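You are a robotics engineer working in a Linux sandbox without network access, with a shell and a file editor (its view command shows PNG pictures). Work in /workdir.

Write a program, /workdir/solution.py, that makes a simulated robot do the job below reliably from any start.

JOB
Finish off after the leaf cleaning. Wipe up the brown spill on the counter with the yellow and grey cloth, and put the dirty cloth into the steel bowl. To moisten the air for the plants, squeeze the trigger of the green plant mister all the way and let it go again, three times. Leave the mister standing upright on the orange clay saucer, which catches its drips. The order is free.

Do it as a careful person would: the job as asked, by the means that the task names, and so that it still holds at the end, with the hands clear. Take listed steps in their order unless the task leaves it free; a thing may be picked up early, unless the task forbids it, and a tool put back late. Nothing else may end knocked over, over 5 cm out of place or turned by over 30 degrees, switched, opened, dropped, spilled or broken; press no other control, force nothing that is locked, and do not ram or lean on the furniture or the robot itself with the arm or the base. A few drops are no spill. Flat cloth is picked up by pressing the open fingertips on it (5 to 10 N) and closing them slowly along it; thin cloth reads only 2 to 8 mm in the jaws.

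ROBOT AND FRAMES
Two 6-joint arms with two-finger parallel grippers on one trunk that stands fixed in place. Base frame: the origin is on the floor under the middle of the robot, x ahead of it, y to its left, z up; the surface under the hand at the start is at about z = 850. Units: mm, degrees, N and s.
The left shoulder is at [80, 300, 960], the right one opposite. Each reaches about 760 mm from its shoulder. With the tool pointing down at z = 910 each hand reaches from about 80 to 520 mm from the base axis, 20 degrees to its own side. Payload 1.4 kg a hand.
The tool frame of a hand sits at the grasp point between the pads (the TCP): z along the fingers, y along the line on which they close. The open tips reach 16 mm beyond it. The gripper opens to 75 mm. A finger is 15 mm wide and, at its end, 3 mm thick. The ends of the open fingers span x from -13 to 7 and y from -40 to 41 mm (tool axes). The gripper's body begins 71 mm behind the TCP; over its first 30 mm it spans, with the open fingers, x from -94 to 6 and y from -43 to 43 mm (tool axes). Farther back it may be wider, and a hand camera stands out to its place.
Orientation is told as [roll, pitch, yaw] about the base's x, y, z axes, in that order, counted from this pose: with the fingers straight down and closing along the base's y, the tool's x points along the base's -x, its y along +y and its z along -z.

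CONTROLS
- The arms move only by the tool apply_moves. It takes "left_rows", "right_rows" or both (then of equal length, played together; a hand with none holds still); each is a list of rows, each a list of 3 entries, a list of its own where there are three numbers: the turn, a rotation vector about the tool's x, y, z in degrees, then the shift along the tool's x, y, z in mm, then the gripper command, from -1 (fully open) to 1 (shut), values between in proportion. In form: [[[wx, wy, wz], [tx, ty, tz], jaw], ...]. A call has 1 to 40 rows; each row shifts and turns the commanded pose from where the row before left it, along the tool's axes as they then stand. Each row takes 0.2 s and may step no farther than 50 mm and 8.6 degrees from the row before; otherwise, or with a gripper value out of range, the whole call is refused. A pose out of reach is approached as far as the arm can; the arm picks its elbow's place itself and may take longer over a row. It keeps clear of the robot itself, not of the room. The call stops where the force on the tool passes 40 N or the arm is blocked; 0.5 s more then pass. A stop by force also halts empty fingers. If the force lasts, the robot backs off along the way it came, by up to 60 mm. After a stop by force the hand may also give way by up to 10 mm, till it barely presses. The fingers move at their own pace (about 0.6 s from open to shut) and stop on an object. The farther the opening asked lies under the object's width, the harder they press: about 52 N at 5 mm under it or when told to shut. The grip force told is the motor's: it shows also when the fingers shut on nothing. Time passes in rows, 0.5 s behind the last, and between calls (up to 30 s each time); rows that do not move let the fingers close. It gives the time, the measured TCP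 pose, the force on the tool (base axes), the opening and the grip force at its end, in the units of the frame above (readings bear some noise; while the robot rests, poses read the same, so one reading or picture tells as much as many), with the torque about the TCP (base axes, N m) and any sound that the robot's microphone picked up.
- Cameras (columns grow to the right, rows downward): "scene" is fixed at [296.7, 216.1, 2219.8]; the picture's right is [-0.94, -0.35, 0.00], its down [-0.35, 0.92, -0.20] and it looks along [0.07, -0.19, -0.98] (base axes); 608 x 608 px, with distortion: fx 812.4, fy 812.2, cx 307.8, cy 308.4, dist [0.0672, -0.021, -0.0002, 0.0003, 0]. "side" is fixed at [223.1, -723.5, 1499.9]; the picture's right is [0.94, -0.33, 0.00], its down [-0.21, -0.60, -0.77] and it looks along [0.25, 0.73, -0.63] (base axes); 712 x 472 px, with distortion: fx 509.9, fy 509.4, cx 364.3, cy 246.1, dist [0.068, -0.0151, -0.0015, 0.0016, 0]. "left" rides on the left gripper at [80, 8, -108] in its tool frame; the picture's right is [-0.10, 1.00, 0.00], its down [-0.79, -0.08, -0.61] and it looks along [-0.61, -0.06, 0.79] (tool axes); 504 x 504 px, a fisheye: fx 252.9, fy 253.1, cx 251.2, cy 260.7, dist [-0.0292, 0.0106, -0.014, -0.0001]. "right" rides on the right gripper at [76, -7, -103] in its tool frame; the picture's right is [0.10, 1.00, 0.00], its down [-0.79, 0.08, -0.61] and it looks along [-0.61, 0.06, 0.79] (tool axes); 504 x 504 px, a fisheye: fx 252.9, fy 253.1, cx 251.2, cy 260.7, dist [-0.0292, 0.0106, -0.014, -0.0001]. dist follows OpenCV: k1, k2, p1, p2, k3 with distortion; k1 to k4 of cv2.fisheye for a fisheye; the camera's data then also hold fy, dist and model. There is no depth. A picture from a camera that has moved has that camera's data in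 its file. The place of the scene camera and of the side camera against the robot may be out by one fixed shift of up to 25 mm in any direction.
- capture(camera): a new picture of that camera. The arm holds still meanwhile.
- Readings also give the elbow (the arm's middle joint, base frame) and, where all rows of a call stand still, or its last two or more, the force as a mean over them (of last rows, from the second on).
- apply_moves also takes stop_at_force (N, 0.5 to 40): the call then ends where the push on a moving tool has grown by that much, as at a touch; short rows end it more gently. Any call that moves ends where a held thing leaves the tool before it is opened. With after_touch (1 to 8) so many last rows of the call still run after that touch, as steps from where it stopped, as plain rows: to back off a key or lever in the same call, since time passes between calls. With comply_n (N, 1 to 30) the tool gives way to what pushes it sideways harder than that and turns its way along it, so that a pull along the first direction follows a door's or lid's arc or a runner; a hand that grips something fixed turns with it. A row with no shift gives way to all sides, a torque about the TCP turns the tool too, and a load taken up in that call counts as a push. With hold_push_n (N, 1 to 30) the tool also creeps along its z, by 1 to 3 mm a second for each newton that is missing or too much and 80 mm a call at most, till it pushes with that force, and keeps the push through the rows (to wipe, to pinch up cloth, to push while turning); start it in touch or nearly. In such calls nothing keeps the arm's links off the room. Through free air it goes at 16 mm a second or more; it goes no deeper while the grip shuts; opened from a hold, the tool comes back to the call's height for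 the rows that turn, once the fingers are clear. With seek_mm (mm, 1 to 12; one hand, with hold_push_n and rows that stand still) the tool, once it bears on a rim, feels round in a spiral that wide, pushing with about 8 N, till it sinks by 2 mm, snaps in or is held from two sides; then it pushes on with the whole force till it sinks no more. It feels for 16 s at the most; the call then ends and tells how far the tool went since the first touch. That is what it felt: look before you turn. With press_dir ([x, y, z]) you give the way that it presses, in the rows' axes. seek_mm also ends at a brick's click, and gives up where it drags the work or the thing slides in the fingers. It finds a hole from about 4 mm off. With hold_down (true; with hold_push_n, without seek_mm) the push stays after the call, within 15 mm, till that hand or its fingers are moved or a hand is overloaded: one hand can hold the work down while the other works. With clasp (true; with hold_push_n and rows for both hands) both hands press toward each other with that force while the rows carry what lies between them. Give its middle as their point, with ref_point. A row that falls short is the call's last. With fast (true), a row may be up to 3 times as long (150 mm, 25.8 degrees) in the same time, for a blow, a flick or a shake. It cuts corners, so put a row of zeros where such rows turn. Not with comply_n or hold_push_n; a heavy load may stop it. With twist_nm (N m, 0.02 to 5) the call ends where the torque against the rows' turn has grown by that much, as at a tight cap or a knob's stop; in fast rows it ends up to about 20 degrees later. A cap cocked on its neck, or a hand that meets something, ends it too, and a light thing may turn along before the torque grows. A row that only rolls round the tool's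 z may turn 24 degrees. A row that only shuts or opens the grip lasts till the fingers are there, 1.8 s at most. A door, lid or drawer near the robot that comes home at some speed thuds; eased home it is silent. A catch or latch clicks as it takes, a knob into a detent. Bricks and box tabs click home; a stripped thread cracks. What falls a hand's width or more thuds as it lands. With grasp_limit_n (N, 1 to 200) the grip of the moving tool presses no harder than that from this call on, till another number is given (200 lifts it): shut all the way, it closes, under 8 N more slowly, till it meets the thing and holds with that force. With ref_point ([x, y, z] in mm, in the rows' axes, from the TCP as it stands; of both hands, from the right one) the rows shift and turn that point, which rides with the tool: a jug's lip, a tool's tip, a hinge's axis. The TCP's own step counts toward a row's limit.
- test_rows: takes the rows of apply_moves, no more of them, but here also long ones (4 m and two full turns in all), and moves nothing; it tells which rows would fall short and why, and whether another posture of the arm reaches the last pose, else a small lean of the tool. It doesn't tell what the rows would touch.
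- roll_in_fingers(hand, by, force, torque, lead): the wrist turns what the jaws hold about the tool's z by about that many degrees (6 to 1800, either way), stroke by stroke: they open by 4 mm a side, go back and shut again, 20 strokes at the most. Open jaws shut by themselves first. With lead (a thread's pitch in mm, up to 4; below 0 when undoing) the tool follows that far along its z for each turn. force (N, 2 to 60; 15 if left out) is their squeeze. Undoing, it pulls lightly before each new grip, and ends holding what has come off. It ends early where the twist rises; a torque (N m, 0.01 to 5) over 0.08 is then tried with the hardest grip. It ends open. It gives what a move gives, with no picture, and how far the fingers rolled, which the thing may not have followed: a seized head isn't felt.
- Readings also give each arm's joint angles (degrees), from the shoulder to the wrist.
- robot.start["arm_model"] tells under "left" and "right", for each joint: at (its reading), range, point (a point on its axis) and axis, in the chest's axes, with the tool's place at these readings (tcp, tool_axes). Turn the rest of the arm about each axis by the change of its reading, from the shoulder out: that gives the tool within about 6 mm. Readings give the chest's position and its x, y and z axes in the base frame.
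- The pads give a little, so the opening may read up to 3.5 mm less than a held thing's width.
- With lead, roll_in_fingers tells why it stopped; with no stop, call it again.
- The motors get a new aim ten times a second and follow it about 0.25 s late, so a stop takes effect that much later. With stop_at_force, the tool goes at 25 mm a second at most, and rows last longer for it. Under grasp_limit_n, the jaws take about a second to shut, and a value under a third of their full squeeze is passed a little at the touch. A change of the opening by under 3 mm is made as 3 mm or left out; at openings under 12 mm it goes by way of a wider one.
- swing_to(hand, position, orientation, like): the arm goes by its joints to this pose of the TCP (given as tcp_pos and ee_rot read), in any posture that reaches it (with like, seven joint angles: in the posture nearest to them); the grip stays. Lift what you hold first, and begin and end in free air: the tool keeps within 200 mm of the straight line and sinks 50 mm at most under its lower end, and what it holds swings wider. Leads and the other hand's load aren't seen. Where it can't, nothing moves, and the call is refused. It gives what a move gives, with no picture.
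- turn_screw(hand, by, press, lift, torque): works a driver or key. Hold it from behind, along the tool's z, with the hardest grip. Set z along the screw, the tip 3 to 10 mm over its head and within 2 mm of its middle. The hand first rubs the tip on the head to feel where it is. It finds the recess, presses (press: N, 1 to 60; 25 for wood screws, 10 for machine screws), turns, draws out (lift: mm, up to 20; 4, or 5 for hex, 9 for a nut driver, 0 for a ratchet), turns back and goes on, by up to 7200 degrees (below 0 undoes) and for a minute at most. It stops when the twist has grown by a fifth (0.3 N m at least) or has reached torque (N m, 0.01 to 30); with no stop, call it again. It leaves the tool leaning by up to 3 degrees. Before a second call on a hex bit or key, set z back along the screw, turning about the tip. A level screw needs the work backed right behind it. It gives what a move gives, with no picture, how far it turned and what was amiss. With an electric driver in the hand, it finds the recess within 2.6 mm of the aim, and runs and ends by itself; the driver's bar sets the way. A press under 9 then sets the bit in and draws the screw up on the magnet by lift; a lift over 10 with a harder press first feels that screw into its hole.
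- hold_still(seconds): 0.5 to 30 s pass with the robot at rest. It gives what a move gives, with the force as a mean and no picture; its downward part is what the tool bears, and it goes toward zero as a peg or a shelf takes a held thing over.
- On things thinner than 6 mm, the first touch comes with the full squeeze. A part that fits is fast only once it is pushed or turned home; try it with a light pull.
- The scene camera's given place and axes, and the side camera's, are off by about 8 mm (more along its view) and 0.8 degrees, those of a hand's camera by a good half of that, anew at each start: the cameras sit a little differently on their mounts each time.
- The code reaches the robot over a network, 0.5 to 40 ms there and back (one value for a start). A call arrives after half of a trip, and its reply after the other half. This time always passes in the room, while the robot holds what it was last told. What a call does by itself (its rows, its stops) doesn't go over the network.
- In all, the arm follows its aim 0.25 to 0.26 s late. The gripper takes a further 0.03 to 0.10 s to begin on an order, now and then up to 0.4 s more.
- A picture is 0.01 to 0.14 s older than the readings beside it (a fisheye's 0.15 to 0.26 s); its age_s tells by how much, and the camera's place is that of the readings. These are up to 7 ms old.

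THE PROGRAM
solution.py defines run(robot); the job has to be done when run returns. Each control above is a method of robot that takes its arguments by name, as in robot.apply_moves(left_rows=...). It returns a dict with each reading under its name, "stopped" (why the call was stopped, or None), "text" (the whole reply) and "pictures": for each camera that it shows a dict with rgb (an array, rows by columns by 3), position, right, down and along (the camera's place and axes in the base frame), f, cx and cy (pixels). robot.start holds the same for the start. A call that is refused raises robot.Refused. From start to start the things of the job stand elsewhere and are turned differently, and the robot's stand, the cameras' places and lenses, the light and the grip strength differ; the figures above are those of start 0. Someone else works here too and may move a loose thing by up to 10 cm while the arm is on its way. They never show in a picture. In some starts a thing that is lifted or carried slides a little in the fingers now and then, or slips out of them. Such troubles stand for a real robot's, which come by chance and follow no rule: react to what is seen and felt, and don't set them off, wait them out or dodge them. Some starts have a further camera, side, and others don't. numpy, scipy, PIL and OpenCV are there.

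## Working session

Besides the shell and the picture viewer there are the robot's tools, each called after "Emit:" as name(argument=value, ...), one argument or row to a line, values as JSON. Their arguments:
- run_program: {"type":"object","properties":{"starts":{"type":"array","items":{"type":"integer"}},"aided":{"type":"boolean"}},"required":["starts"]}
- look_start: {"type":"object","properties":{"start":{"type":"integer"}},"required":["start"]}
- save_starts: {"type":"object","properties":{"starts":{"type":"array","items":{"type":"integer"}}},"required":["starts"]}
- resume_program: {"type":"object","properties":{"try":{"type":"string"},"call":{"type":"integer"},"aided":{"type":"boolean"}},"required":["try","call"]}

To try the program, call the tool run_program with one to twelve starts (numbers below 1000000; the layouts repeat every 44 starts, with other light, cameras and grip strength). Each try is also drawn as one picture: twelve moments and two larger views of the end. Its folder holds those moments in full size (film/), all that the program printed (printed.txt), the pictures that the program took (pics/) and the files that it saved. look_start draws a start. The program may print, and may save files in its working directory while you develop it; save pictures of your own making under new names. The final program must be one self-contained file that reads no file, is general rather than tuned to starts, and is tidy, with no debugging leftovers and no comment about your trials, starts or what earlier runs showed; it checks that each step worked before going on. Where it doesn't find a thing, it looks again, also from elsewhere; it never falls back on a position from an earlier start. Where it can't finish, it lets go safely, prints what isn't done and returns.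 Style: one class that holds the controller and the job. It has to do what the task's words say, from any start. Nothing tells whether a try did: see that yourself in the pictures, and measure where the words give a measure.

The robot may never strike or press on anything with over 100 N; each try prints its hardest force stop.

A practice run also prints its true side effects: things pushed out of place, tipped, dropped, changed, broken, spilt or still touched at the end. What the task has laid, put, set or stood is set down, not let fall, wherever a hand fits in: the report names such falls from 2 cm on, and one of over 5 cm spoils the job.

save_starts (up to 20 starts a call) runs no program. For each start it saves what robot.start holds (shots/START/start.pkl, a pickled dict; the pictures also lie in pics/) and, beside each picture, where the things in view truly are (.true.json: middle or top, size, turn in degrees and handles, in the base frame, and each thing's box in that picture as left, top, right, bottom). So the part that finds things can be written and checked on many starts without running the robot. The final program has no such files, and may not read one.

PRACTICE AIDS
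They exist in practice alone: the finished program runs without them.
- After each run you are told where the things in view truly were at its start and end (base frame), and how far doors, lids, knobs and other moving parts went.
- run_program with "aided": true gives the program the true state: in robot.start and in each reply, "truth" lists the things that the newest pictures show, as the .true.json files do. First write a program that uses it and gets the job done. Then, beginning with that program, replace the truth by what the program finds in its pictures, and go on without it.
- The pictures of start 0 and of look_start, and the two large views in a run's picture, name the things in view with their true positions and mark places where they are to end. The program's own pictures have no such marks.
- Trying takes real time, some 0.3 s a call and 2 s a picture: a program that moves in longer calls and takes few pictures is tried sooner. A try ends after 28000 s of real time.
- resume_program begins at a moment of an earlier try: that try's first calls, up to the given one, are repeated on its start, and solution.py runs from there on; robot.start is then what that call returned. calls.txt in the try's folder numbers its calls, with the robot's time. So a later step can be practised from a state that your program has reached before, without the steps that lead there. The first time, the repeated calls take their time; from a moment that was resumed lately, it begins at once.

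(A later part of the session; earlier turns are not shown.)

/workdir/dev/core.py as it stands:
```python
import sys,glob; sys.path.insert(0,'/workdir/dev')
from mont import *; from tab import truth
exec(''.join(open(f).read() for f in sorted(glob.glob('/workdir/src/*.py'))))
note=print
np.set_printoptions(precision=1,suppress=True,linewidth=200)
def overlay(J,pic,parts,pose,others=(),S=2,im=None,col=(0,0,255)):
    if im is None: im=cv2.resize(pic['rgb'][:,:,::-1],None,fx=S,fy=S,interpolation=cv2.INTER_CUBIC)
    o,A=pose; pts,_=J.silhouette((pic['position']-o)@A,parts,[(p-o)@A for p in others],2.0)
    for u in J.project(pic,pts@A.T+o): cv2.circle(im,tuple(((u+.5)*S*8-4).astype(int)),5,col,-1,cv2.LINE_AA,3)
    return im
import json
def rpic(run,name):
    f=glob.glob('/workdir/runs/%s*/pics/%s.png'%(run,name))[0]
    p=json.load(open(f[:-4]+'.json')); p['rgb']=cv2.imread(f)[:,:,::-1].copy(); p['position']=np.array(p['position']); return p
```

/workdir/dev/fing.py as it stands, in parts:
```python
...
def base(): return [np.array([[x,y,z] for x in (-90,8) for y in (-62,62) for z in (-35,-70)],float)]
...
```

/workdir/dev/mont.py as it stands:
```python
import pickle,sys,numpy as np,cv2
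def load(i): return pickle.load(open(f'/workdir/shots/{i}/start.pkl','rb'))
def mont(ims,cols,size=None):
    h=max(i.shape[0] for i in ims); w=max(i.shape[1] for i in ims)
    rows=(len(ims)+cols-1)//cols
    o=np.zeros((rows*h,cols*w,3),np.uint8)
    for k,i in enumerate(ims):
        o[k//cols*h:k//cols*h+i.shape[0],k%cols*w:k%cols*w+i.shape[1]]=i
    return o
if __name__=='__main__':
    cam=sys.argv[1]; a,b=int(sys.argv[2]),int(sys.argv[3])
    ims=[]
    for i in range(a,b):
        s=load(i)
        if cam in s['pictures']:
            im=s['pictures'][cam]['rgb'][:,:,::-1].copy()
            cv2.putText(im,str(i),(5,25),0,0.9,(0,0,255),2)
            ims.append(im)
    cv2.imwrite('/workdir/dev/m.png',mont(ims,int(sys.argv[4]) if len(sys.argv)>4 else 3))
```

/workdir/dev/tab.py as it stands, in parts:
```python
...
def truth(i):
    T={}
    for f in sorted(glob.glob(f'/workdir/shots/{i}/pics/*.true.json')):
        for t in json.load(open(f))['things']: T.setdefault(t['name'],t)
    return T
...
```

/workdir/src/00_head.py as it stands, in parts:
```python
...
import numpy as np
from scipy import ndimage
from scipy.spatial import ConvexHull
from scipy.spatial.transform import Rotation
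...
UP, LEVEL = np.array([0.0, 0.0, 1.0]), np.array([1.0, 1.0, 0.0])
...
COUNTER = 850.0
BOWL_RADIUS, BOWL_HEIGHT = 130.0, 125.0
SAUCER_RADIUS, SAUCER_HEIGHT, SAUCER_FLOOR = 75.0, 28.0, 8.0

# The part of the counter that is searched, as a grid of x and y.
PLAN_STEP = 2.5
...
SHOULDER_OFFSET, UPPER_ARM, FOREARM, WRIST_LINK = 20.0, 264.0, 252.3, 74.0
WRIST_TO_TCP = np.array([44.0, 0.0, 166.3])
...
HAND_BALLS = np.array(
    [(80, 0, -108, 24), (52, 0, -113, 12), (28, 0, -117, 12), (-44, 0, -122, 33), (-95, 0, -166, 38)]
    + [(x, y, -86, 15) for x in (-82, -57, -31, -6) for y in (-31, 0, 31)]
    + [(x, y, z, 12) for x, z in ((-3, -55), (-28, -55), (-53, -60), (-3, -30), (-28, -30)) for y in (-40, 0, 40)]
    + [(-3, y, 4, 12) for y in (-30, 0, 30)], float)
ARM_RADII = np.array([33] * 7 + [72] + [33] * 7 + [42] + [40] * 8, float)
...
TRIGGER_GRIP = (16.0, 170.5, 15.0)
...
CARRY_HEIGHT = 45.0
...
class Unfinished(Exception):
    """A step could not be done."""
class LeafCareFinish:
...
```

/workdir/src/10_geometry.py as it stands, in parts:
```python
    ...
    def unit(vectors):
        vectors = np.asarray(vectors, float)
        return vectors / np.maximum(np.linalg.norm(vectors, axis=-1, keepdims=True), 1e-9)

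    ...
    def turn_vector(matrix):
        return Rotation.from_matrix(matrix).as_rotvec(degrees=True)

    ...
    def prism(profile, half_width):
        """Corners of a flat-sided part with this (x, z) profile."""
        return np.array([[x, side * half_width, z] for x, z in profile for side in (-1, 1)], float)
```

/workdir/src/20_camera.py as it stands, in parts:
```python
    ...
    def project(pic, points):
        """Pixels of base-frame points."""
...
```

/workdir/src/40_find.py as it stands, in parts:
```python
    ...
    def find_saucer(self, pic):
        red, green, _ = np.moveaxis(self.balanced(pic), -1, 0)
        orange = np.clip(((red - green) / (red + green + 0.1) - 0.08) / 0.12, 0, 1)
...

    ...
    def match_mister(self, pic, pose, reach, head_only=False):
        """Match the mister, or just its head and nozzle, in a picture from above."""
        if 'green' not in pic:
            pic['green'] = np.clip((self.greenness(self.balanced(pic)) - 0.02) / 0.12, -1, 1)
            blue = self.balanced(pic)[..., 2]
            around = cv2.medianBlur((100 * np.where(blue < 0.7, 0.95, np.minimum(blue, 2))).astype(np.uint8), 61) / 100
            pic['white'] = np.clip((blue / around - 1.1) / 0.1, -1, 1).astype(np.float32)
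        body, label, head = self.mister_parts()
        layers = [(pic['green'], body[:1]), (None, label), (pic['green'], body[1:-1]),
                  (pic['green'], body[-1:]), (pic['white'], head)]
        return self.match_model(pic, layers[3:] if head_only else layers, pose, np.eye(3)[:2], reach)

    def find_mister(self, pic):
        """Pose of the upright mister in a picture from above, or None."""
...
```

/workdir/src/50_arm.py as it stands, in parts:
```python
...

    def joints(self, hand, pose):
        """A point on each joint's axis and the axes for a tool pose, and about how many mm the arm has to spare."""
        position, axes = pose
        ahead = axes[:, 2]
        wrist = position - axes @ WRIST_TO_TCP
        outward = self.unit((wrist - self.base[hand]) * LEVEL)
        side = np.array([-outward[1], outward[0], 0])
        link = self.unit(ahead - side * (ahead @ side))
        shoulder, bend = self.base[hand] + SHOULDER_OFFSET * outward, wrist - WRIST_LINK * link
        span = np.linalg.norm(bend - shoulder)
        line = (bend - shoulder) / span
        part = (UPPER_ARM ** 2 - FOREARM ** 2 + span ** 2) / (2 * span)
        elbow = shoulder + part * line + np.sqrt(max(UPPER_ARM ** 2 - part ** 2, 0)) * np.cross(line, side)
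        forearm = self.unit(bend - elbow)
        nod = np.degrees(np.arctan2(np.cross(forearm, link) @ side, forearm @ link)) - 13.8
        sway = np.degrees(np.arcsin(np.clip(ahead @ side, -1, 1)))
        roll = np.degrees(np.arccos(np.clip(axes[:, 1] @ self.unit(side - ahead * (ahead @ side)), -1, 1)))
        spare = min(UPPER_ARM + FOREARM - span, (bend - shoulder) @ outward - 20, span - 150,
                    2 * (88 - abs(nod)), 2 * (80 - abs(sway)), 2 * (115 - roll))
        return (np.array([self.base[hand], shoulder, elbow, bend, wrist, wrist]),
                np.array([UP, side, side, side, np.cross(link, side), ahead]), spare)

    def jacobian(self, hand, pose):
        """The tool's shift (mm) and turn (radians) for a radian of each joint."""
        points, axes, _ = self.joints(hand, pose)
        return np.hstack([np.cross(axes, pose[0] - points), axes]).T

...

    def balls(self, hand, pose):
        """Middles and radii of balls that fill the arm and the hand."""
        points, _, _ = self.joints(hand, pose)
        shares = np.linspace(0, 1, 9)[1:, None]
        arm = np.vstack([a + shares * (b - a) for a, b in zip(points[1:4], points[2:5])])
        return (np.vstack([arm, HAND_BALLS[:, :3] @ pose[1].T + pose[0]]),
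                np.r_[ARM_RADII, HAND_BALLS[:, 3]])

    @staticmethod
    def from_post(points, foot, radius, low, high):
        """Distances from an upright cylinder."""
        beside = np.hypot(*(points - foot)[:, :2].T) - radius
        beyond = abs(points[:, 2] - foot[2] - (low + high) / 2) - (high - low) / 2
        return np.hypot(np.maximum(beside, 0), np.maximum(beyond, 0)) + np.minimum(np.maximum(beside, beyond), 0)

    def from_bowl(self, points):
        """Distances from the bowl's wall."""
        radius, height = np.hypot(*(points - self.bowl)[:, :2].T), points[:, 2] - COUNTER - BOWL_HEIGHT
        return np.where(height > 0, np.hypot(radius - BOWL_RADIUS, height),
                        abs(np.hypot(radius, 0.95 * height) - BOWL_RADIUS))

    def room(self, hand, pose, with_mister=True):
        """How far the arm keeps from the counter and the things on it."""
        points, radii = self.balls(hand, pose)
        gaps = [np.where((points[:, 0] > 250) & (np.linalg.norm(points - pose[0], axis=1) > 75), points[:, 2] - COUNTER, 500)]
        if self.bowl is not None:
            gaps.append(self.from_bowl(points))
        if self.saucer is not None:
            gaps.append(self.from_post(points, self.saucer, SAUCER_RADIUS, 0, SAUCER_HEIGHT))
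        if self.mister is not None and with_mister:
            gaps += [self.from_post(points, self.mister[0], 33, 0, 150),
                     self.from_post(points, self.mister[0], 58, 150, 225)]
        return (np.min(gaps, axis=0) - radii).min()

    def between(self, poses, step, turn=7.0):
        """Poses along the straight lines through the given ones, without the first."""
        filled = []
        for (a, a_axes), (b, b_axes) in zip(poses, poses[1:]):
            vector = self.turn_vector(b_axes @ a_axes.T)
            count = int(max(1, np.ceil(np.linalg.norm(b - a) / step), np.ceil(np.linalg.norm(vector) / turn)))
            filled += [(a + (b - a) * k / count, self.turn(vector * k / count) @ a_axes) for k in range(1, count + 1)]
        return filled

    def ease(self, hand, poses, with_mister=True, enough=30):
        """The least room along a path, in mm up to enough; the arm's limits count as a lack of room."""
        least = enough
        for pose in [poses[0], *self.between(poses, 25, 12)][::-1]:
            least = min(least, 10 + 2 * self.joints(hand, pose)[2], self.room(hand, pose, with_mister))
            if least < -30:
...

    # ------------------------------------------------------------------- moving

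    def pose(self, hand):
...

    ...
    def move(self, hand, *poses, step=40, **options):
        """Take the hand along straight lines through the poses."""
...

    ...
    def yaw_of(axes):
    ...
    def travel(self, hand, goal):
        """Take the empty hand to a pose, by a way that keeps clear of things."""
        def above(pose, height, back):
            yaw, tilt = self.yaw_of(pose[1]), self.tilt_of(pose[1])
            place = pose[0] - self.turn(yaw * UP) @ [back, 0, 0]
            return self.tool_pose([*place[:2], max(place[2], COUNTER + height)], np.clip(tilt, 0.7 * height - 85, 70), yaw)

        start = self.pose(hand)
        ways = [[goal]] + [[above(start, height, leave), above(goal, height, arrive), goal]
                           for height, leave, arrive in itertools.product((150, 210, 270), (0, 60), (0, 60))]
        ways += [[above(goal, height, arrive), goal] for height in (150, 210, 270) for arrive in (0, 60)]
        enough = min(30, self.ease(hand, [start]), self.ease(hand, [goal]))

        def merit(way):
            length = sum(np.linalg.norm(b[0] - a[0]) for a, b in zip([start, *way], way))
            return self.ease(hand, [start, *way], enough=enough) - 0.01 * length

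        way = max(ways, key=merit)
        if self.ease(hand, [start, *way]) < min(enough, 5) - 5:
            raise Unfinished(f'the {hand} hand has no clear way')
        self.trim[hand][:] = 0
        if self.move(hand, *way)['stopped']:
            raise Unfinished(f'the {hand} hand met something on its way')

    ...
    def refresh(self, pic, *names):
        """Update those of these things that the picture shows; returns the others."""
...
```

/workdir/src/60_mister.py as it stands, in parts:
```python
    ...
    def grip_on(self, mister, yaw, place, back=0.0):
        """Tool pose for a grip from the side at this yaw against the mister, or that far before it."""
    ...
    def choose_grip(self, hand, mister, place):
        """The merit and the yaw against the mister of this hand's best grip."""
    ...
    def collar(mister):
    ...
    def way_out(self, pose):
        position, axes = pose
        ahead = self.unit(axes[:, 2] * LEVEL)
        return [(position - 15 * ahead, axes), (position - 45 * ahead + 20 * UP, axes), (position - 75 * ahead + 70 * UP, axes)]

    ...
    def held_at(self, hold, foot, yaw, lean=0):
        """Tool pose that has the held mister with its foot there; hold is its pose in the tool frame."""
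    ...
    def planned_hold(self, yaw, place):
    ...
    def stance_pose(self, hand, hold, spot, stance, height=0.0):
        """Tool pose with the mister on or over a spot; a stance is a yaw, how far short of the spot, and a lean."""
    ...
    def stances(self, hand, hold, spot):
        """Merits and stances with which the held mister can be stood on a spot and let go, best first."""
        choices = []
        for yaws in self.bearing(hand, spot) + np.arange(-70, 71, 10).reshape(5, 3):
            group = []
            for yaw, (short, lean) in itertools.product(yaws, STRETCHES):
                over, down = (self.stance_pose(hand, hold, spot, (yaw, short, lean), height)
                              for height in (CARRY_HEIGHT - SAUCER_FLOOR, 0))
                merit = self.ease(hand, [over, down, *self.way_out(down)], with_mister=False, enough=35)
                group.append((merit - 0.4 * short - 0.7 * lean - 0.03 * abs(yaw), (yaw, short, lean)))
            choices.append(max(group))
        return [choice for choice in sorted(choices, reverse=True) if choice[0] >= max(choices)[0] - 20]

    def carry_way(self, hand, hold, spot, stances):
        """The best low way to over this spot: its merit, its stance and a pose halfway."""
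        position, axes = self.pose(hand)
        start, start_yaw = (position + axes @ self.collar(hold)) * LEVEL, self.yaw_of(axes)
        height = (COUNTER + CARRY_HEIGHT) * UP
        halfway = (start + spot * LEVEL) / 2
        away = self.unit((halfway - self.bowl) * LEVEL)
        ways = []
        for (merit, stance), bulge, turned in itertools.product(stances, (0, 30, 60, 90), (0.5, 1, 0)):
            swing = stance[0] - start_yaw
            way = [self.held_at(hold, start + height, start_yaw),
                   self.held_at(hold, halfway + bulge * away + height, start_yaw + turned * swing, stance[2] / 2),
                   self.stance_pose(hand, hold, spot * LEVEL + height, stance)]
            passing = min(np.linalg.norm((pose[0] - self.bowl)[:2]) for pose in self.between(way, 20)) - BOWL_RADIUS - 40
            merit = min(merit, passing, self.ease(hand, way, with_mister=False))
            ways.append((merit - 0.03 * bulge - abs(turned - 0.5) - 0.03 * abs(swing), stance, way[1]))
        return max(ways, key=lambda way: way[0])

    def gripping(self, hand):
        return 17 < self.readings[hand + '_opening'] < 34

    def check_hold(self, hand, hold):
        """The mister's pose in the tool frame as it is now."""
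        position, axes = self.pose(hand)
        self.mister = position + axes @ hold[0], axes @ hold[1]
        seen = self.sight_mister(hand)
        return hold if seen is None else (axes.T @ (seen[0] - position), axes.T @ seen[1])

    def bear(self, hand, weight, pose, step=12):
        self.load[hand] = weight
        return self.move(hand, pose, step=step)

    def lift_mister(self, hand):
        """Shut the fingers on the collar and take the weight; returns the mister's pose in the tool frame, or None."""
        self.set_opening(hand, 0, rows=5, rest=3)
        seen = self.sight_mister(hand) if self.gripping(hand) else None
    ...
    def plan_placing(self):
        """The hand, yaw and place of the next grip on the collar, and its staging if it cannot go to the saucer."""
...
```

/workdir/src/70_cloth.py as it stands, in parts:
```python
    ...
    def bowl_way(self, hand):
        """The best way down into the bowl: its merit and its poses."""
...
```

View /workdir/dev/m.png

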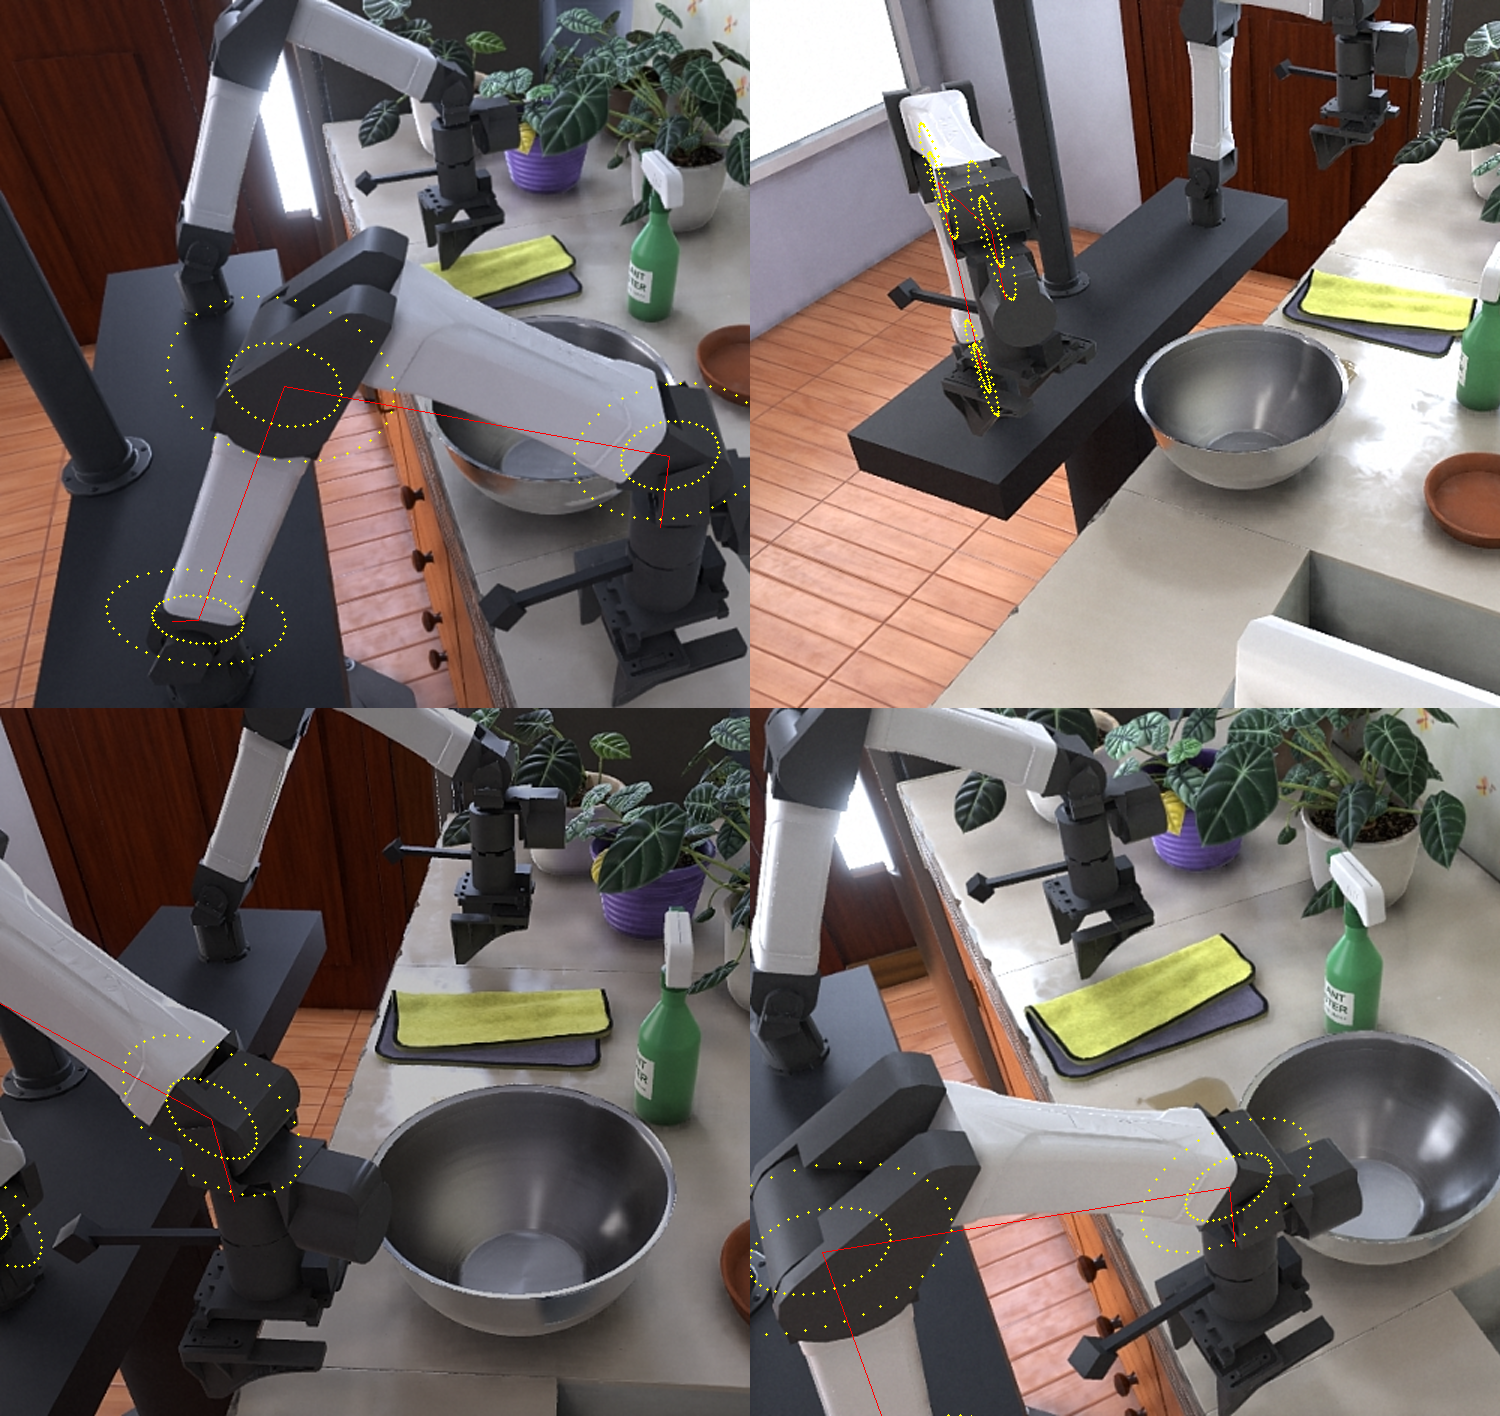

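```bash
cd /workdir && cp -r src /workdir/dev/src_ctx3 && python - <<'E'
import re
p='src/50_arm.py'; s=open(p).read()
a=s.index('    def joints(self'); b=s.index('    def jacobian')
s=s[:a]+'''    def joints(self, hand, pose):
        """A point on each joint's axis and the axes for one tool pose or many, and about how many mm are to spare."""
        position, axes = pose
        ahead = axes[..., 2]
        wrist = position - axes @ WRIST_TO_TCP
        outward = self.unit((wrist - self.base[hand]) * LEVEL)
        side = np.cross(UP, outward)
        link = self.unit(ahead - side * self.dot(ahead, side))
        shoulder, bend = self.base[hand] + SHOULDER_OFFSET * outward, wrist - WRIST_LINK * link
        line = self.unit(bend - shoulder)
        span = self.dot(bend - shoulder, line)
        part = (UPPER_ARM ** 2 - FOREARM ** 2 + span ** 2) / (2 * span)
        elbow = shoulder + part * line + np.sqrt(np.maximum(UPPER_ARM ** 2 - part ** 2, 0)) * np.cross(line, side)
        forearm = self.unit(bend - elbow)
        nod = np.degrees(np.arctan2(self.dot(np.cross(forearm, link), side), self.dot(forearm, link))) - 13.8
        sway = np.degrees(np.arcsin(np.clip(self.dot(ahead, side), -1, 1)))
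        roll = np.degrees(np.arctan2(self.dot(axes[..., 0], side), self.dot(axes[..., 1], side)))
        spare = np.min([UPPER_ARM + FOREARM - span, self.dot(bend - shoulder, outward) - 20, span - 150,
                        2 * (88 - abs(nod)), 2 * (80 - abs(sway)), 2 * (115 - abs(roll))], axis=0)
        return (np.array(np.broadcast_arrays(self.base[hand], shoulder, elbow, bend, wrist, wrist)),
                np.array(np.broadcast_arrays(UP, side, side, side, np.cross(link, side), ahead)), spare[..., 0])

'''+s[b:]
a=s.index('    def balls(self'); b=s.index('    # ------------------------------------------------------------------- moving')
s=s[:a]+'''    @staticmethod
    def from_post(points, foot, radius, height):
        """Distances from an upright cylinder."""
        beside = np.linalg.norm((points - foot)[..., :2], axis=-1) - radius
        beyond = points[..., 2] - foot[2] - height
        return np.hypot(np.maximum(beside, 0), np.maximum(beyond, 0)) + np.minimum(np.maximum(beside, beyond), 0)

    def from_bowl(self, points):
        """Distances from the bowl's wall."""
        radius, height = np.linalg.norm((points - self.bowl)[..., :2], axis=-1), points[..., 2] - COUNTER - BOWL_HEIGHT
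        return np.where(height > 0, np.hypot(radius - BOWL_RADIUS, height),
                        abs(np.hypot(radius, 0.95 * height) - BOWL_RADIUS))

    def from_mister(self, points):
        """Distances from the mister's bottle and from the box round its head and trigger."""
        foot, axes = self.mister
        beyond = abs((points - foot) @ axes - [8, 0, 180]) - [50, 15, 45]
        head = np.linalg.norm(np.maximum(beyond, 0), axis=-1) + np.minimum(beyond.max(-1), 0)
        return np.minimum(head, self.from_post(points, foot, BOTTLE_RADIUS, 130))

    def stretch(self, start, end, shares):
        """Positions and axes at these shares of the straight way between two poses."""
        return (start[0] + np.outer(shares, end[0] - start[0]),
                self.turn(np.outer(shares, self.turn_vector(end[1] @ start[1].T))) @ start[1])

    def between(self, poses, step, turn=7.0):
        """Poses along the straight lines through the given ones, without the first."""
        filled = []
        for start, end in zip(poses, poses[1:]):
            angle = np.linalg.norm(self.turn_vector(end[1] @ start[1].T))
            count = int(np.ceil(max(1, np.linalg.norm(end[0] - start[0]) / step, angle / turn)))
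            filled += zip(*self.stretch(start, end, np.arange(1, count + 1) / count))
        return filled

    def trace(self, poses):
        """Positions and axes close together along a path."""
        pieces = [self.stretch(start, end, np.linspace(0, 1, 13)) for start, end in zip(poses, poses[1:] or poses)]
        return tuple(np.concatenate(part) for part in zip(*pieces))

    def room(self, hand, path, with_mister=True):
        """At each pose of a traced path, how far the arm keeps from the counter, from the things and from its limits."""
        positions, axes = path
        joints, _, spare = self.joints(hand, path)
        shares = np.linspace(0, 1, 9)[1:, None, None]
        points = np.concatenate([*(a + shares * (b - a) for a, b in zip(joints[1:4], joints[2:5])),
                                 positions + np.einsum('pij,bj->bpi', axes, HAND_BALLS[:, :3])])
        over_counter = (points[..., 0] > 250) & (np.linalg.norm(points - positions, axis=-1) > 75)
        gaps = [np.where(over_counter, points[..., 2] - COUNTER, 500)]
        if self.bowl is not None:
            gaps.append(self.from_bowl(points))
        if self.saucer is not None:
            gaps.append(self.from_post(points, self.saucer, SAUCER_RADIUS, SAUCER_HEIGHT))
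        if self.mister is not None and with_mister:
            gaps.append(self.from_mister(points))
        gaps = np.min(gaps, axis=0) - np.r_[ARM_RADII, HAND_BALLS[:, 3]][:, None]
        return np.minimum(gaps.min(0), 10 + 2 * spare)

    def ease(self, hand, poses, with_mister=True, enough=30):
        """The least room along a path, in mm up to enough."""
        return min(enough, self.room(hand, self.trace(poses), with_mister).min())

    @staticmethod
    def tightness(room):
        """A smooth cost that grows wherever the room gets less than about 30 mm."""
        return 6 * np.log(np.exp(-5.0) + np.exp(-room / 6).mean())

'''+s[b:]
a=s.index('        enough = min(30, self.ease(hand, [start])'); b=s.index("        self.trim[hand][:] = 0\n        if self.move(hand, *way)")
s=s[:a]+'''
        def cost(way):
            length = sum(np.linalg.norm(b[0] - a[0]) for a, b in zip([start, *way], way))
            return self.tightness(self.room(hand, self.trace([start, *way]))) + 0.005 * length

        way = min(ways, key=cost)
        if self.ease(hand, [start, *way]) < min(5, self.ease(hand, [start]), self.ease(hand, [goal])) - 8:
            raise Unfinished(f'the {hand} hand has no clear way')
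'''+s[b:]
open(p,'w').write(s)

p='src/10_geometry.py'; s=open(p).read()
s=s.replace('''    @staticmethod
    def turn(vector):''','''    @staticmethod
    def dot(a, b):
        return (a * b).sum(-1, keepdims=True)

    @staticmethod
    def turn(vector):''')
open(p,'w').write(s)

p='src/00_head.py'; s=open(p).read()
s=s.replace("from scipy import ndimage\n","from scipy import ndimage, optimize\n")
s=s.replace("SAUCER_RADIUS, SAUCER_HEIGHT, SAUCER_FLOOR = 75.0, 28.0, 8.0\n","SAUCER_RADIUS, SAUCER_HEIGHT, SAUCER_FLOOR = 75.0, 28.0, 8.0\nBOTTLE_RADIUS = 33.0\n")
open(p,'w').write(s)

p='src/60_mister.py'; s=open(p).read()
s=s.replace("return [(position - 15 * ahead, axes), (position - 45 * ahead + 20 * UP, axes), (position - 75 * ahead + 70 * UP, axes)]",
"return [(position - back * ahead + rise * UP, axes) for back, rise in ((12, 0), (42, 22), (52, 85))]")
a=s.index('    def carry_way('); b=s.index('    def gripping(')
s=s[:a]+'''    def carry_way(self, hand, hold, spot, stances):
        """The best way to over this spot, no higher than the bowl makes it: its least room, its stance and its poses."""
        start = self.pose(hand)
        first = np.r_[(start[0] + start[1] @ self.collar(hold))[:2], 0, self.yaw_of(start[1]), 0]
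        scale = np.array([20, 20, 20, 10, 5])

        def poses(values, end):
            return [*(self.held_at(hold, [x, y, COUNTER + height], yaw, lean)
                      for x, y, height, yaw, lean in values.reshape(3, 5) * scale), end]

        def room(way):
            path = self.trace([start, *way])
            bottle = path[0] + path[1] @ (hold[0] + 100 * hold[1][:, 2])
            passing = self.from_post(bottle, self.bowl, BOWL_RADIUS, 200) - BOTTLE_RADIUS
            return np.minimum(passing, self.room(hand, path, with_mister=False)), path[0]

        def cost(values, end):
            gaps, positions = room(poses(values, end))
            _, _, heights, yaws, leans = (values.reshape(3, 5) * scale).T
            return (self.tightness(gaps) + 0.02 * np.linalg.norm(np.diff(positions, axis=0), axis=1).sum()
                    + 0.03 * heights.sum() + 0.1 * leans.sum() + 0.002 * (np.diff(np.r_[first[3], yaws]) ** 2).sum())

        bounds = np.array([(300, 900), (-500, 300), (CARRY_HEIGHT, 120), (-90, 90), (0, 12)]) / scale[:, None]
        ways = []
        for (merit, stance), height in itertools.product(stances[:3], (CARRY_HEIGHT, 110)):
            end = self.stance_pose(hand, hold, spot, stance, COUNTER + CARRY_HEIGHT - spot[2])
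            guess = first + np.outer([0.1, 0.5, 0.9], np.r_[spot[:2], 0, stance[0], stance[2]] - first)
            guess[:, 2] = height
            best = optimize.minimize(cost, (guess / scale).ravel(), (end,), 'L-BFGS-B', bounds=np.tile(bounds, (3, 1)),
                                     options={'maxiter': 15, 'eps': 0.02})
            way = poses(best.x, end)
            ways.append((merit - best.fun, room(way)[0].min(), stance, way))
        return max(ways, key=lambda way: way[0])[1:]

'''+s[b:]
open(p,'w').write(s)
E
cat > dev/plan.py <<'E'
exec(open('/workdir/dev/core.py').read())
import time
class R: pass
note=lambda *a:None
for i in (map(int,sys.argv[1:]) if sys.argv[1:] else range(44)):
    s=load(i); r=R(); r.start=s; J=LeafCareFinish(r); T=truth(i); t=time.time()
    c=lambda n:np.r_[T[n]['centre'][:2],850.]
    p=s['pictures']['scene']; J.refresh(p,'cloth','spill')
    J.bowl,J.saucer,J.mister=c('steel mixing bowl'),c('plant saucer'),(c('plant mister'),J.turn(90*UP))
    tr=J.choose_grip(LEFT,J.mister,TRIGGER_GRIP)[0]
    h,yaw,pl,st=J.plan_placing(); out=''
    if st:
        J.mister=(st[0],J.held_at(J.planned_hold(yaw,pl),st[0],st[1][0])[1]@J.planned_hold(yaw,pl)[1]); out='stage %s %s'%(st[0][:2],st[1][0]); h,yaw,pl,st=J.plan_placing()
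    hold=J.planned_hold(yaw,pl); spot=J.saucer+8*UP; P=J.grip_on(J.mister,yaw,pl); J.pose=lambda hand:(P[0]+45*UP,P[1])
    sts=J.stances(h,hold,spot); m,stance,way=J.carry_way(h,hold,spot,sts)
    print(i,'trig %.0f'%tr,h,yaw,pl[2],'take %.0f'%J.choose_grip(h,J.mister,pl)[0],'leave %.0f'%sts[0][0],'carry %.0f'%m,np.array(stance).round(),'h',[round((w[0]+w[1]@hold[0])[2]-850) for w in way],'bowl %.0f'%J.bowl_way(RIGHT)[0],out,st or '','%.0fs'%(time.time()-t))
E
OMP_NUM_THREADS=1 python dev/plan.py 41 33 34 35 36 37 38 42 20 9 18 24 27 40 1 2
```

```text
41 trig 24 right -90 0.0 take 30 leave 0 carry 14 [29. 12.  6.] h [45, 49, 50, 48] bowl 24   4s
33 trig 24 right -90 -6.0 take 30 leave 4 carry 23 [37. 14.  9.] h [48, 120, 86, 50] bowl 23   2s
34 trig 16 right -90 0.0 take 30 leave 3 carry 10 [-1. 10.  3.] h [45, 45, 45, 47] bowl 28   4s
35 trig 24 right -90 -6.0 take 30 leave 28 carry 17 [38. 10.  3.] h [90, 117, 93, 47] bowl 24 stage [680.  60.] 0  3s
36 trig 16 right -90 0.0 take 30 leave -0 carry 23 [45. 12.  6.] h [45, 45, 50, 48] bowl 24   4s
37 trig 24 right -90 0.0 take 30 leave 13 carry 31 [44. 10.  3.] h [45, 45, 48, 47] bowl 28   3s
38 trig 24 right -90 0.0 take 30 leave 4 carry 11 [-16.  10.   3.] h [45, 45, 45, 47] bowl 23   3s
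42 trig 24 right -90 -6.0 take 30 leave 20 carry 16 [41. 12.  6.] h [46, 52, 51, 48] bowl 25 stage [680.  60.] 0  3s
20 trig 24 right -90 0.0 take 30 leave 11 carry 21 [43.  7.  0.] h [45, 111, 112, 45] bowl 28   4s
9 trig 24 right -90 -6.0 take 30 leave 22 carry 41 [ 5. 12.  6.] h [45, 45, 45, 48] bowl 28   4s
18 trig 24 right -90 -6.0 take 30 leave 22 carry 31 [ 8. 12.  6.] h [45, 45, 45, 48] bowl 28   4s
24 trig 24 right -90 -6.0 take 30 leave 23 carry 35 [40. 12.  6.] h [45, 45, 45, 48] bowl 28   4s
27 trig 24 right -90 -6.0 take 30 leave 22 carry 32 [-2. 12.  6.] h [45, 45, 45, 48] bowl 28   4s
40 trig 24 right -90 0.0 take 30 leave 26 carry 27 [22.  2.  0.] h [45, 45, 45, 45] bowl 28   3s
1 trig 24 right -90 0.0 take 30 leave 32 carry 40 [3. 2. 0.] h [45, 45, 45, 45] bowl 28   6s
2 trig 24 right -90 -6.0 take 30 leave 26 carry 51 [ 0. 12.  6.] h [45, 45, 45, 48] bowl 28   4s
```

```bash
cd /workdir && sed -i 's/with_mister=False, enough=35)/with_mister=False, enough=27)/' src/60_mister.py && grep -n "head" runs/016_start31/notes.txt runs/016_start41/notes.txt | head -8; cat > /tmp/h.py <<'E'
exec(open('/workdir/dev/core.py').read())
import pickle
class R: pass
ims=[]
for run,st in (('016_start35',35),('016_start31',31)):
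    r=R(); r.start=load(st); J=LeafCareFinish(r)
    L=pickle.load(open('/workdir/runs/%s/log.pkl'%run,'rb'))
    names=sorted(f.split('/')[-1][:-4] for f in glob.glob('/workdir/runs/%s/pics/*scene.png'%run))[1:]
    caps=[(i,x) for i,x in enumerate(L) if x[0]=='capture' and x[1]['camera']=='scene']
    for n,(i,(k,kw,rr)) in zip(names,caps):
        if 17<rr['right_opening']<34 and rr['right_tcp_pos'][0]>600:
            p=rpic(run,n); m=[t for t in rr['truth'] if t['name']=='plant mister'][0]
            foot=np.array(m['centre'])-[0,0,81]; A=J.turn((m['yaw']+180)*UP)
            tot,sh,pose=J.match_mister(p,(foot,A),25,head_only=True); print(run,n,sh,pose[0]-foot)
            u=J.project(p,foot+200*UP).astype(int); crop=lambda a:cv2.resize(cv2.getRectSubPix(a,(140,140),(float(u[0]),float(u[1]))),None,fx=2.5,fy=2.5,interpolation=cv2.INTER_NEAREST)
            g=lambda e:cv2.cvtColor(((e+1)*127).astype(np.uint8),cv2.COLOR_GRAY2BGR)
            ims.append(np.vstack([crop(p['rgb'][:,:,::-1].copy()),crop(g(p['white'])),crop(g(p['green']))]))
cv2.imwrite('/workdir/dev/m.png',np.hstack(ims))
E
python /tmp/h.py
```

```text
runs/016_start31/notes.txt:38:   head 0.48 [3.9 1.  0. ]
runs/016_start31/notes.txt:41:   head 0.28 [-3.4 -6.6  0. ]
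runs/016_start41/notes.txt:66:   head 0.20 [-7.5  5.6  0. ]
runs/016_start41/notes.txt:81:   head 0.23 [-9.2 -3.5  0. ]
runs/016_start41/notes.txt:97:   head 0.20 [ -7.1 -11.8   0. ]
runs/016_start41/notes.txt:113:   head 0.20 [-15.7 -12.    0. ]
runs/016_start41/notes.txt:129:   head 0.20 [-9.4 -5.   0. ]
runs/016_start41/notes.txt:145:   head 0.20 [-7.7 -5.2  0. ]Traceback (most recent call last):
  File "/tmp/h.py", line 11, in <module>
    if 17<rr['right_opening']<34 and rr['right_tcp_pos'][0]>600:
          ~~^^^^^^^^^^^^^^^^^
KeyError: 'right_opening'
```

View /workdir/dev/m.png

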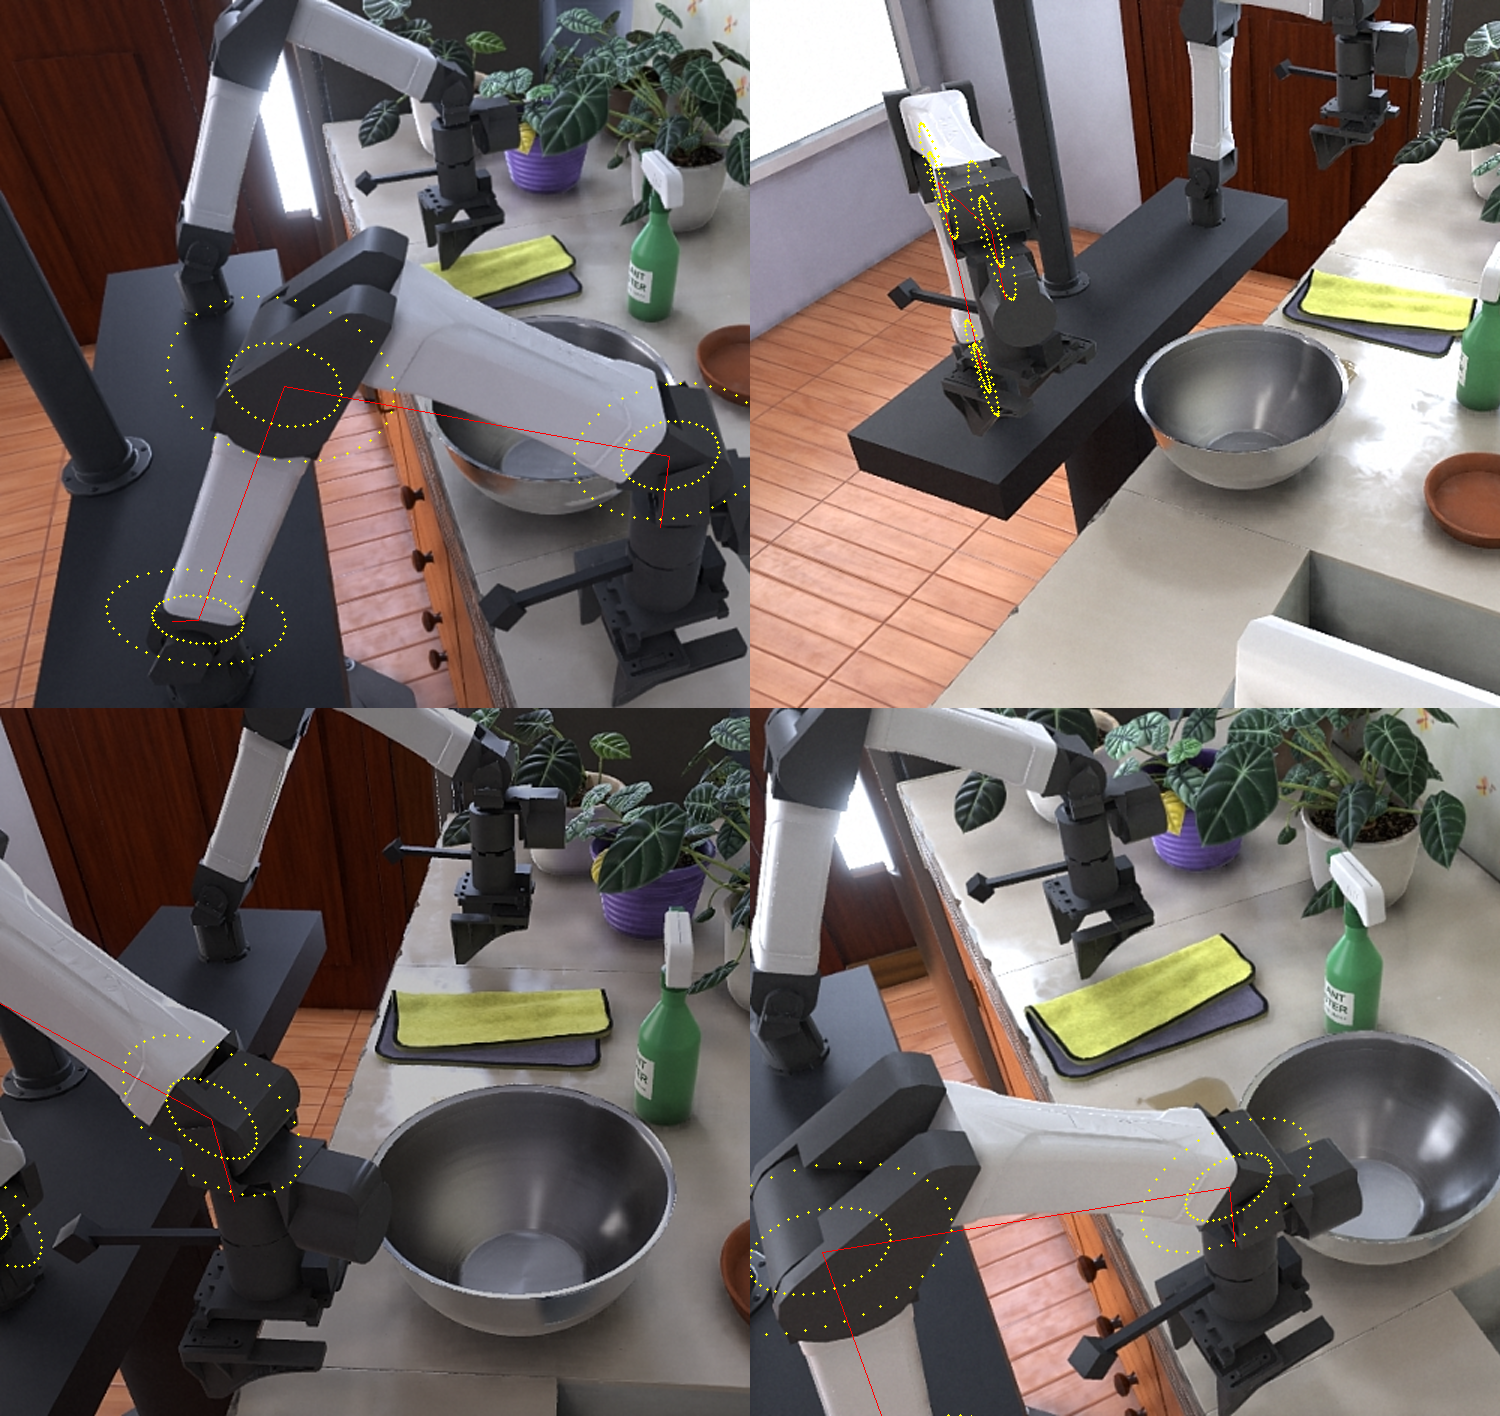

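```bash
cd /workdir && rm dev/m.png; sed -i "s/        if 17<rr\['right_opening'\]<34 and rr\['right_tcp_pos'\]\[0\]>600:/        ms=[t for t in rr['truth'] if t['name']=='plant mister']\n        if ms and ms[0]['centre'][2]>960:/" /tmp/h.py && python /tmp/h.py
```

```text
016_start35 066_scene 0.29644665939395437 [ 5.4 -7.4  0. ]
016_start35 069_scene 0.2310426603710797 [ 5.9 -9.6  0. ]
016_start35 103_scene 0.23598252473452938 [  4.9 -11.    0. ]
016_start35 110_scene 0.2087545772203807 [-14.1 -29.    0. ]
016_start31 067_scene 0.46628180035090044 [-8.9  1.8  0. ]
016_start31 074_scene 0.28676847978071734 [-20.9  -6.5   0. ]
```

View /workdir/dev/m.png

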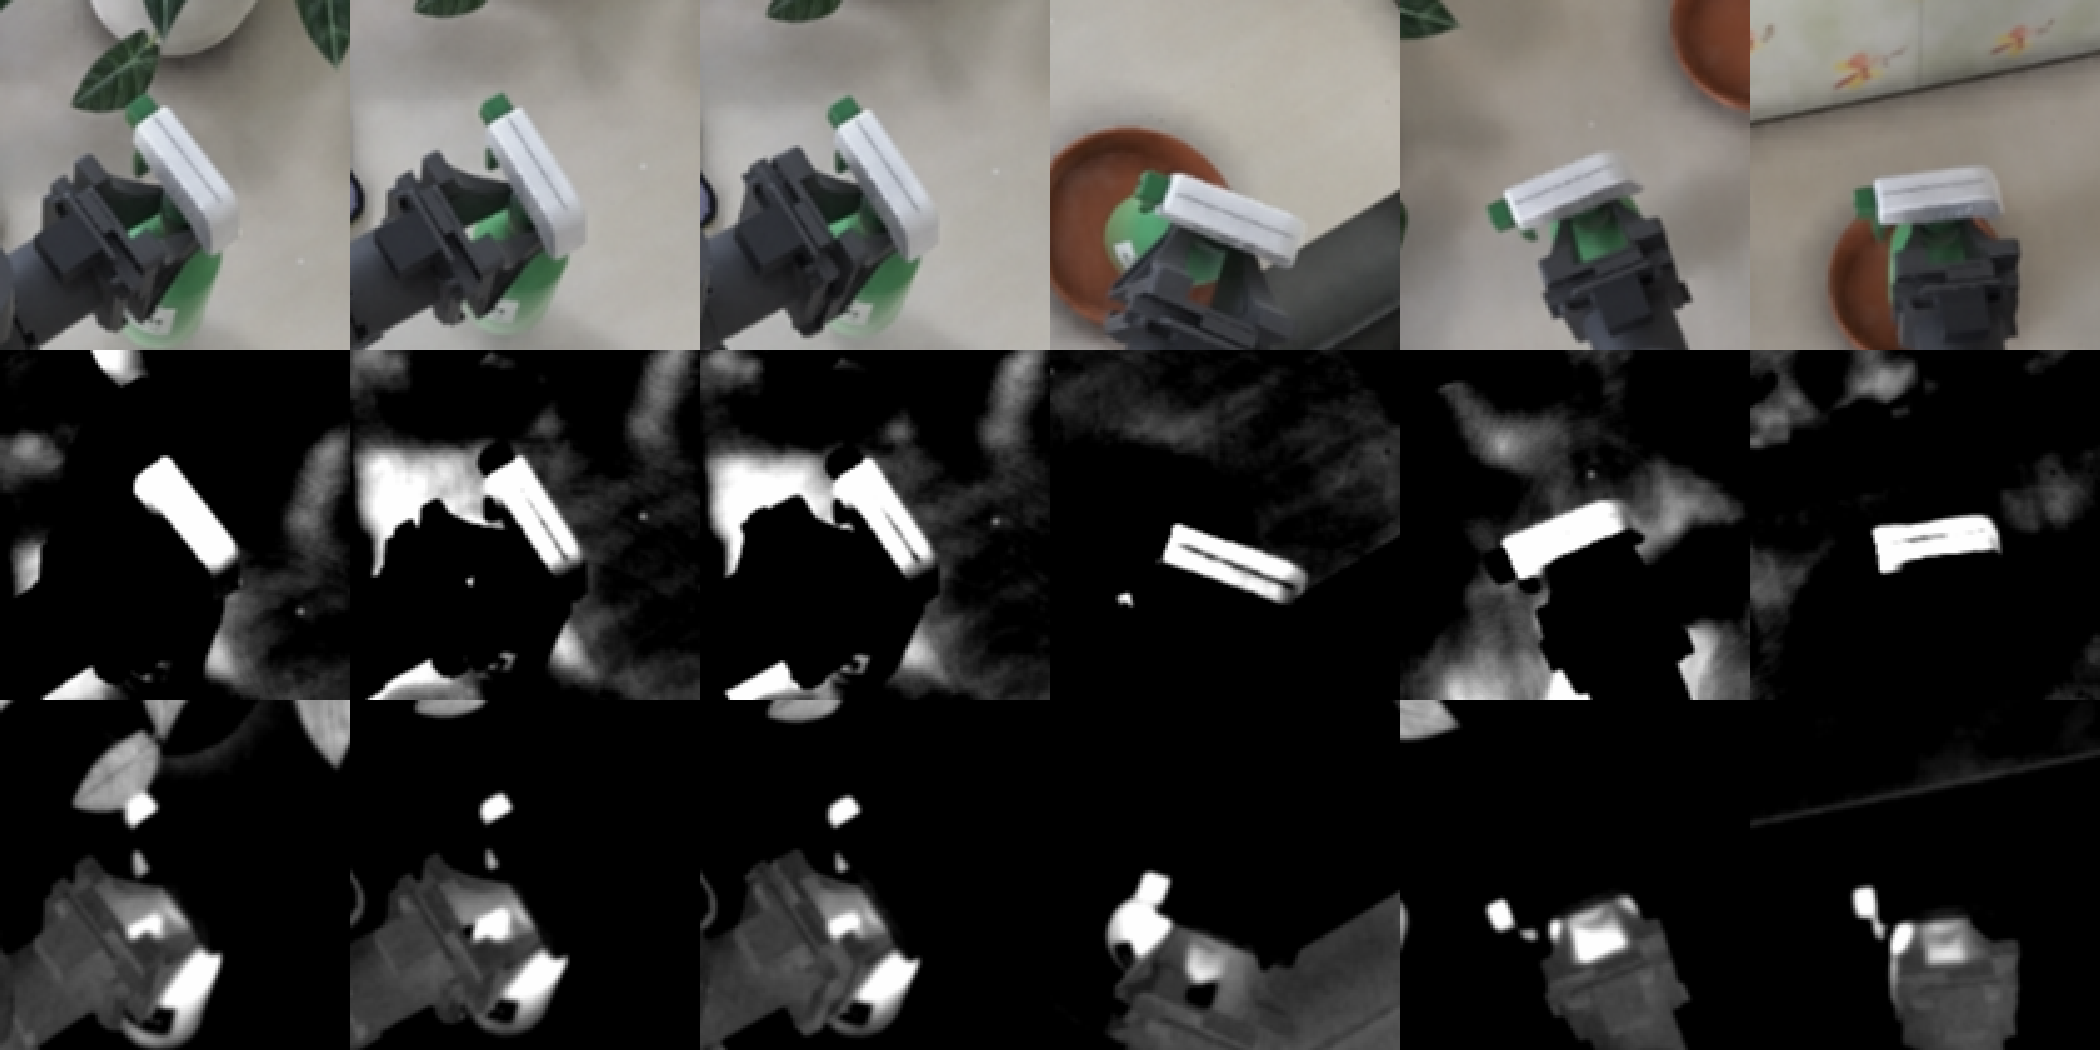

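```bash
cd /workdir && python - <<'E'
p='src/40_find.py'; s=open(p).read()
s=s.replace("""        layers = [(pic['green'], body[:1]), (None, label), (pic['green'], body[1:-1]),
                  (pic['green'], body[-1:]), (pic['white'], head)]
""","""        top = self.prism([(43, 219), (39, 223), (-26, 221), (-31, 217)], 11)
        layers = [(pic['green'], body[:1]), (None, label), (pic['green'], body[1:-1]),
                  (pic['green'], body[-1:]), (None, head), (pic['white'], [top])]
""")
open(p,'w').write(s)
E
python /tmp/h.py; cat > dev/fm.py <<'E'
exec(open('/workdir/dev/core.py').read())
class R: pass
out=[]
for i in range(44):
    s=load(i); r=R(); r.start=s; J=LeafCareFinish(r); T=truth(i)
    p=s['pictures']['scene']; m=J.find_mister(p); sa=J.find_saucer(p)
    if m is None or sa is None: print(i,'missing',m is None,sa is None,J.dbg); continue
    e=(m[0]-sa)[:2]-(np.array(T['plant mister']['centre'])-T['plant saucer']['centre'])[:2]
    _,sh,hp=J.match_mister(p,m,12,head_only=True)
    out.append([J.dbg,*e,np.degrees(np.arctan2(m[1][1,0],m[1][0,0]))-90,sh,*(hp[0]-m[0])[:2]])
out=np.array(out); np.set_printoptions(precision=2); print('share ex ey yaw headshare hx hy');print(out.mean(0),out.std(0),out.min(0),out.max(0),sep='\n')
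E
OMP_NUM_THREADS=1 python dev/fm.py
```

```text
016_start35 066_scene 0.9100527193765998 [ 4.5 -8.9  0. ]
016_start35 069_scene 0.7613406032986111 [  3.5 -10.2   0. ]
016_start35 103_scene 0.762701744305708 [  3.5 -10.2   0. ]
016_start35 110_scene 0.6207359616833058 [-14.6 -26.9   0. ]
016_start31 067_scene 0.8650187418132484 [-8.9  1.8  0. ]
016_start31 074_scene 0.7971548703637453 [-20.9  -6.5   0. ]
share ex ey yaw headshare hx hy
[ 0.82 -1.47  3.37 -1.45  0.91 -1.64  0.57]
[0.02 2.73 3.71 1.5  0.02 1.58 1.08]
[ 0.77 -7.71 -3.35 -4.    0.87 -6.39 -1.55]
[ 0.88  4.88 12.97  2.    0.97  1.53  4.52]
```

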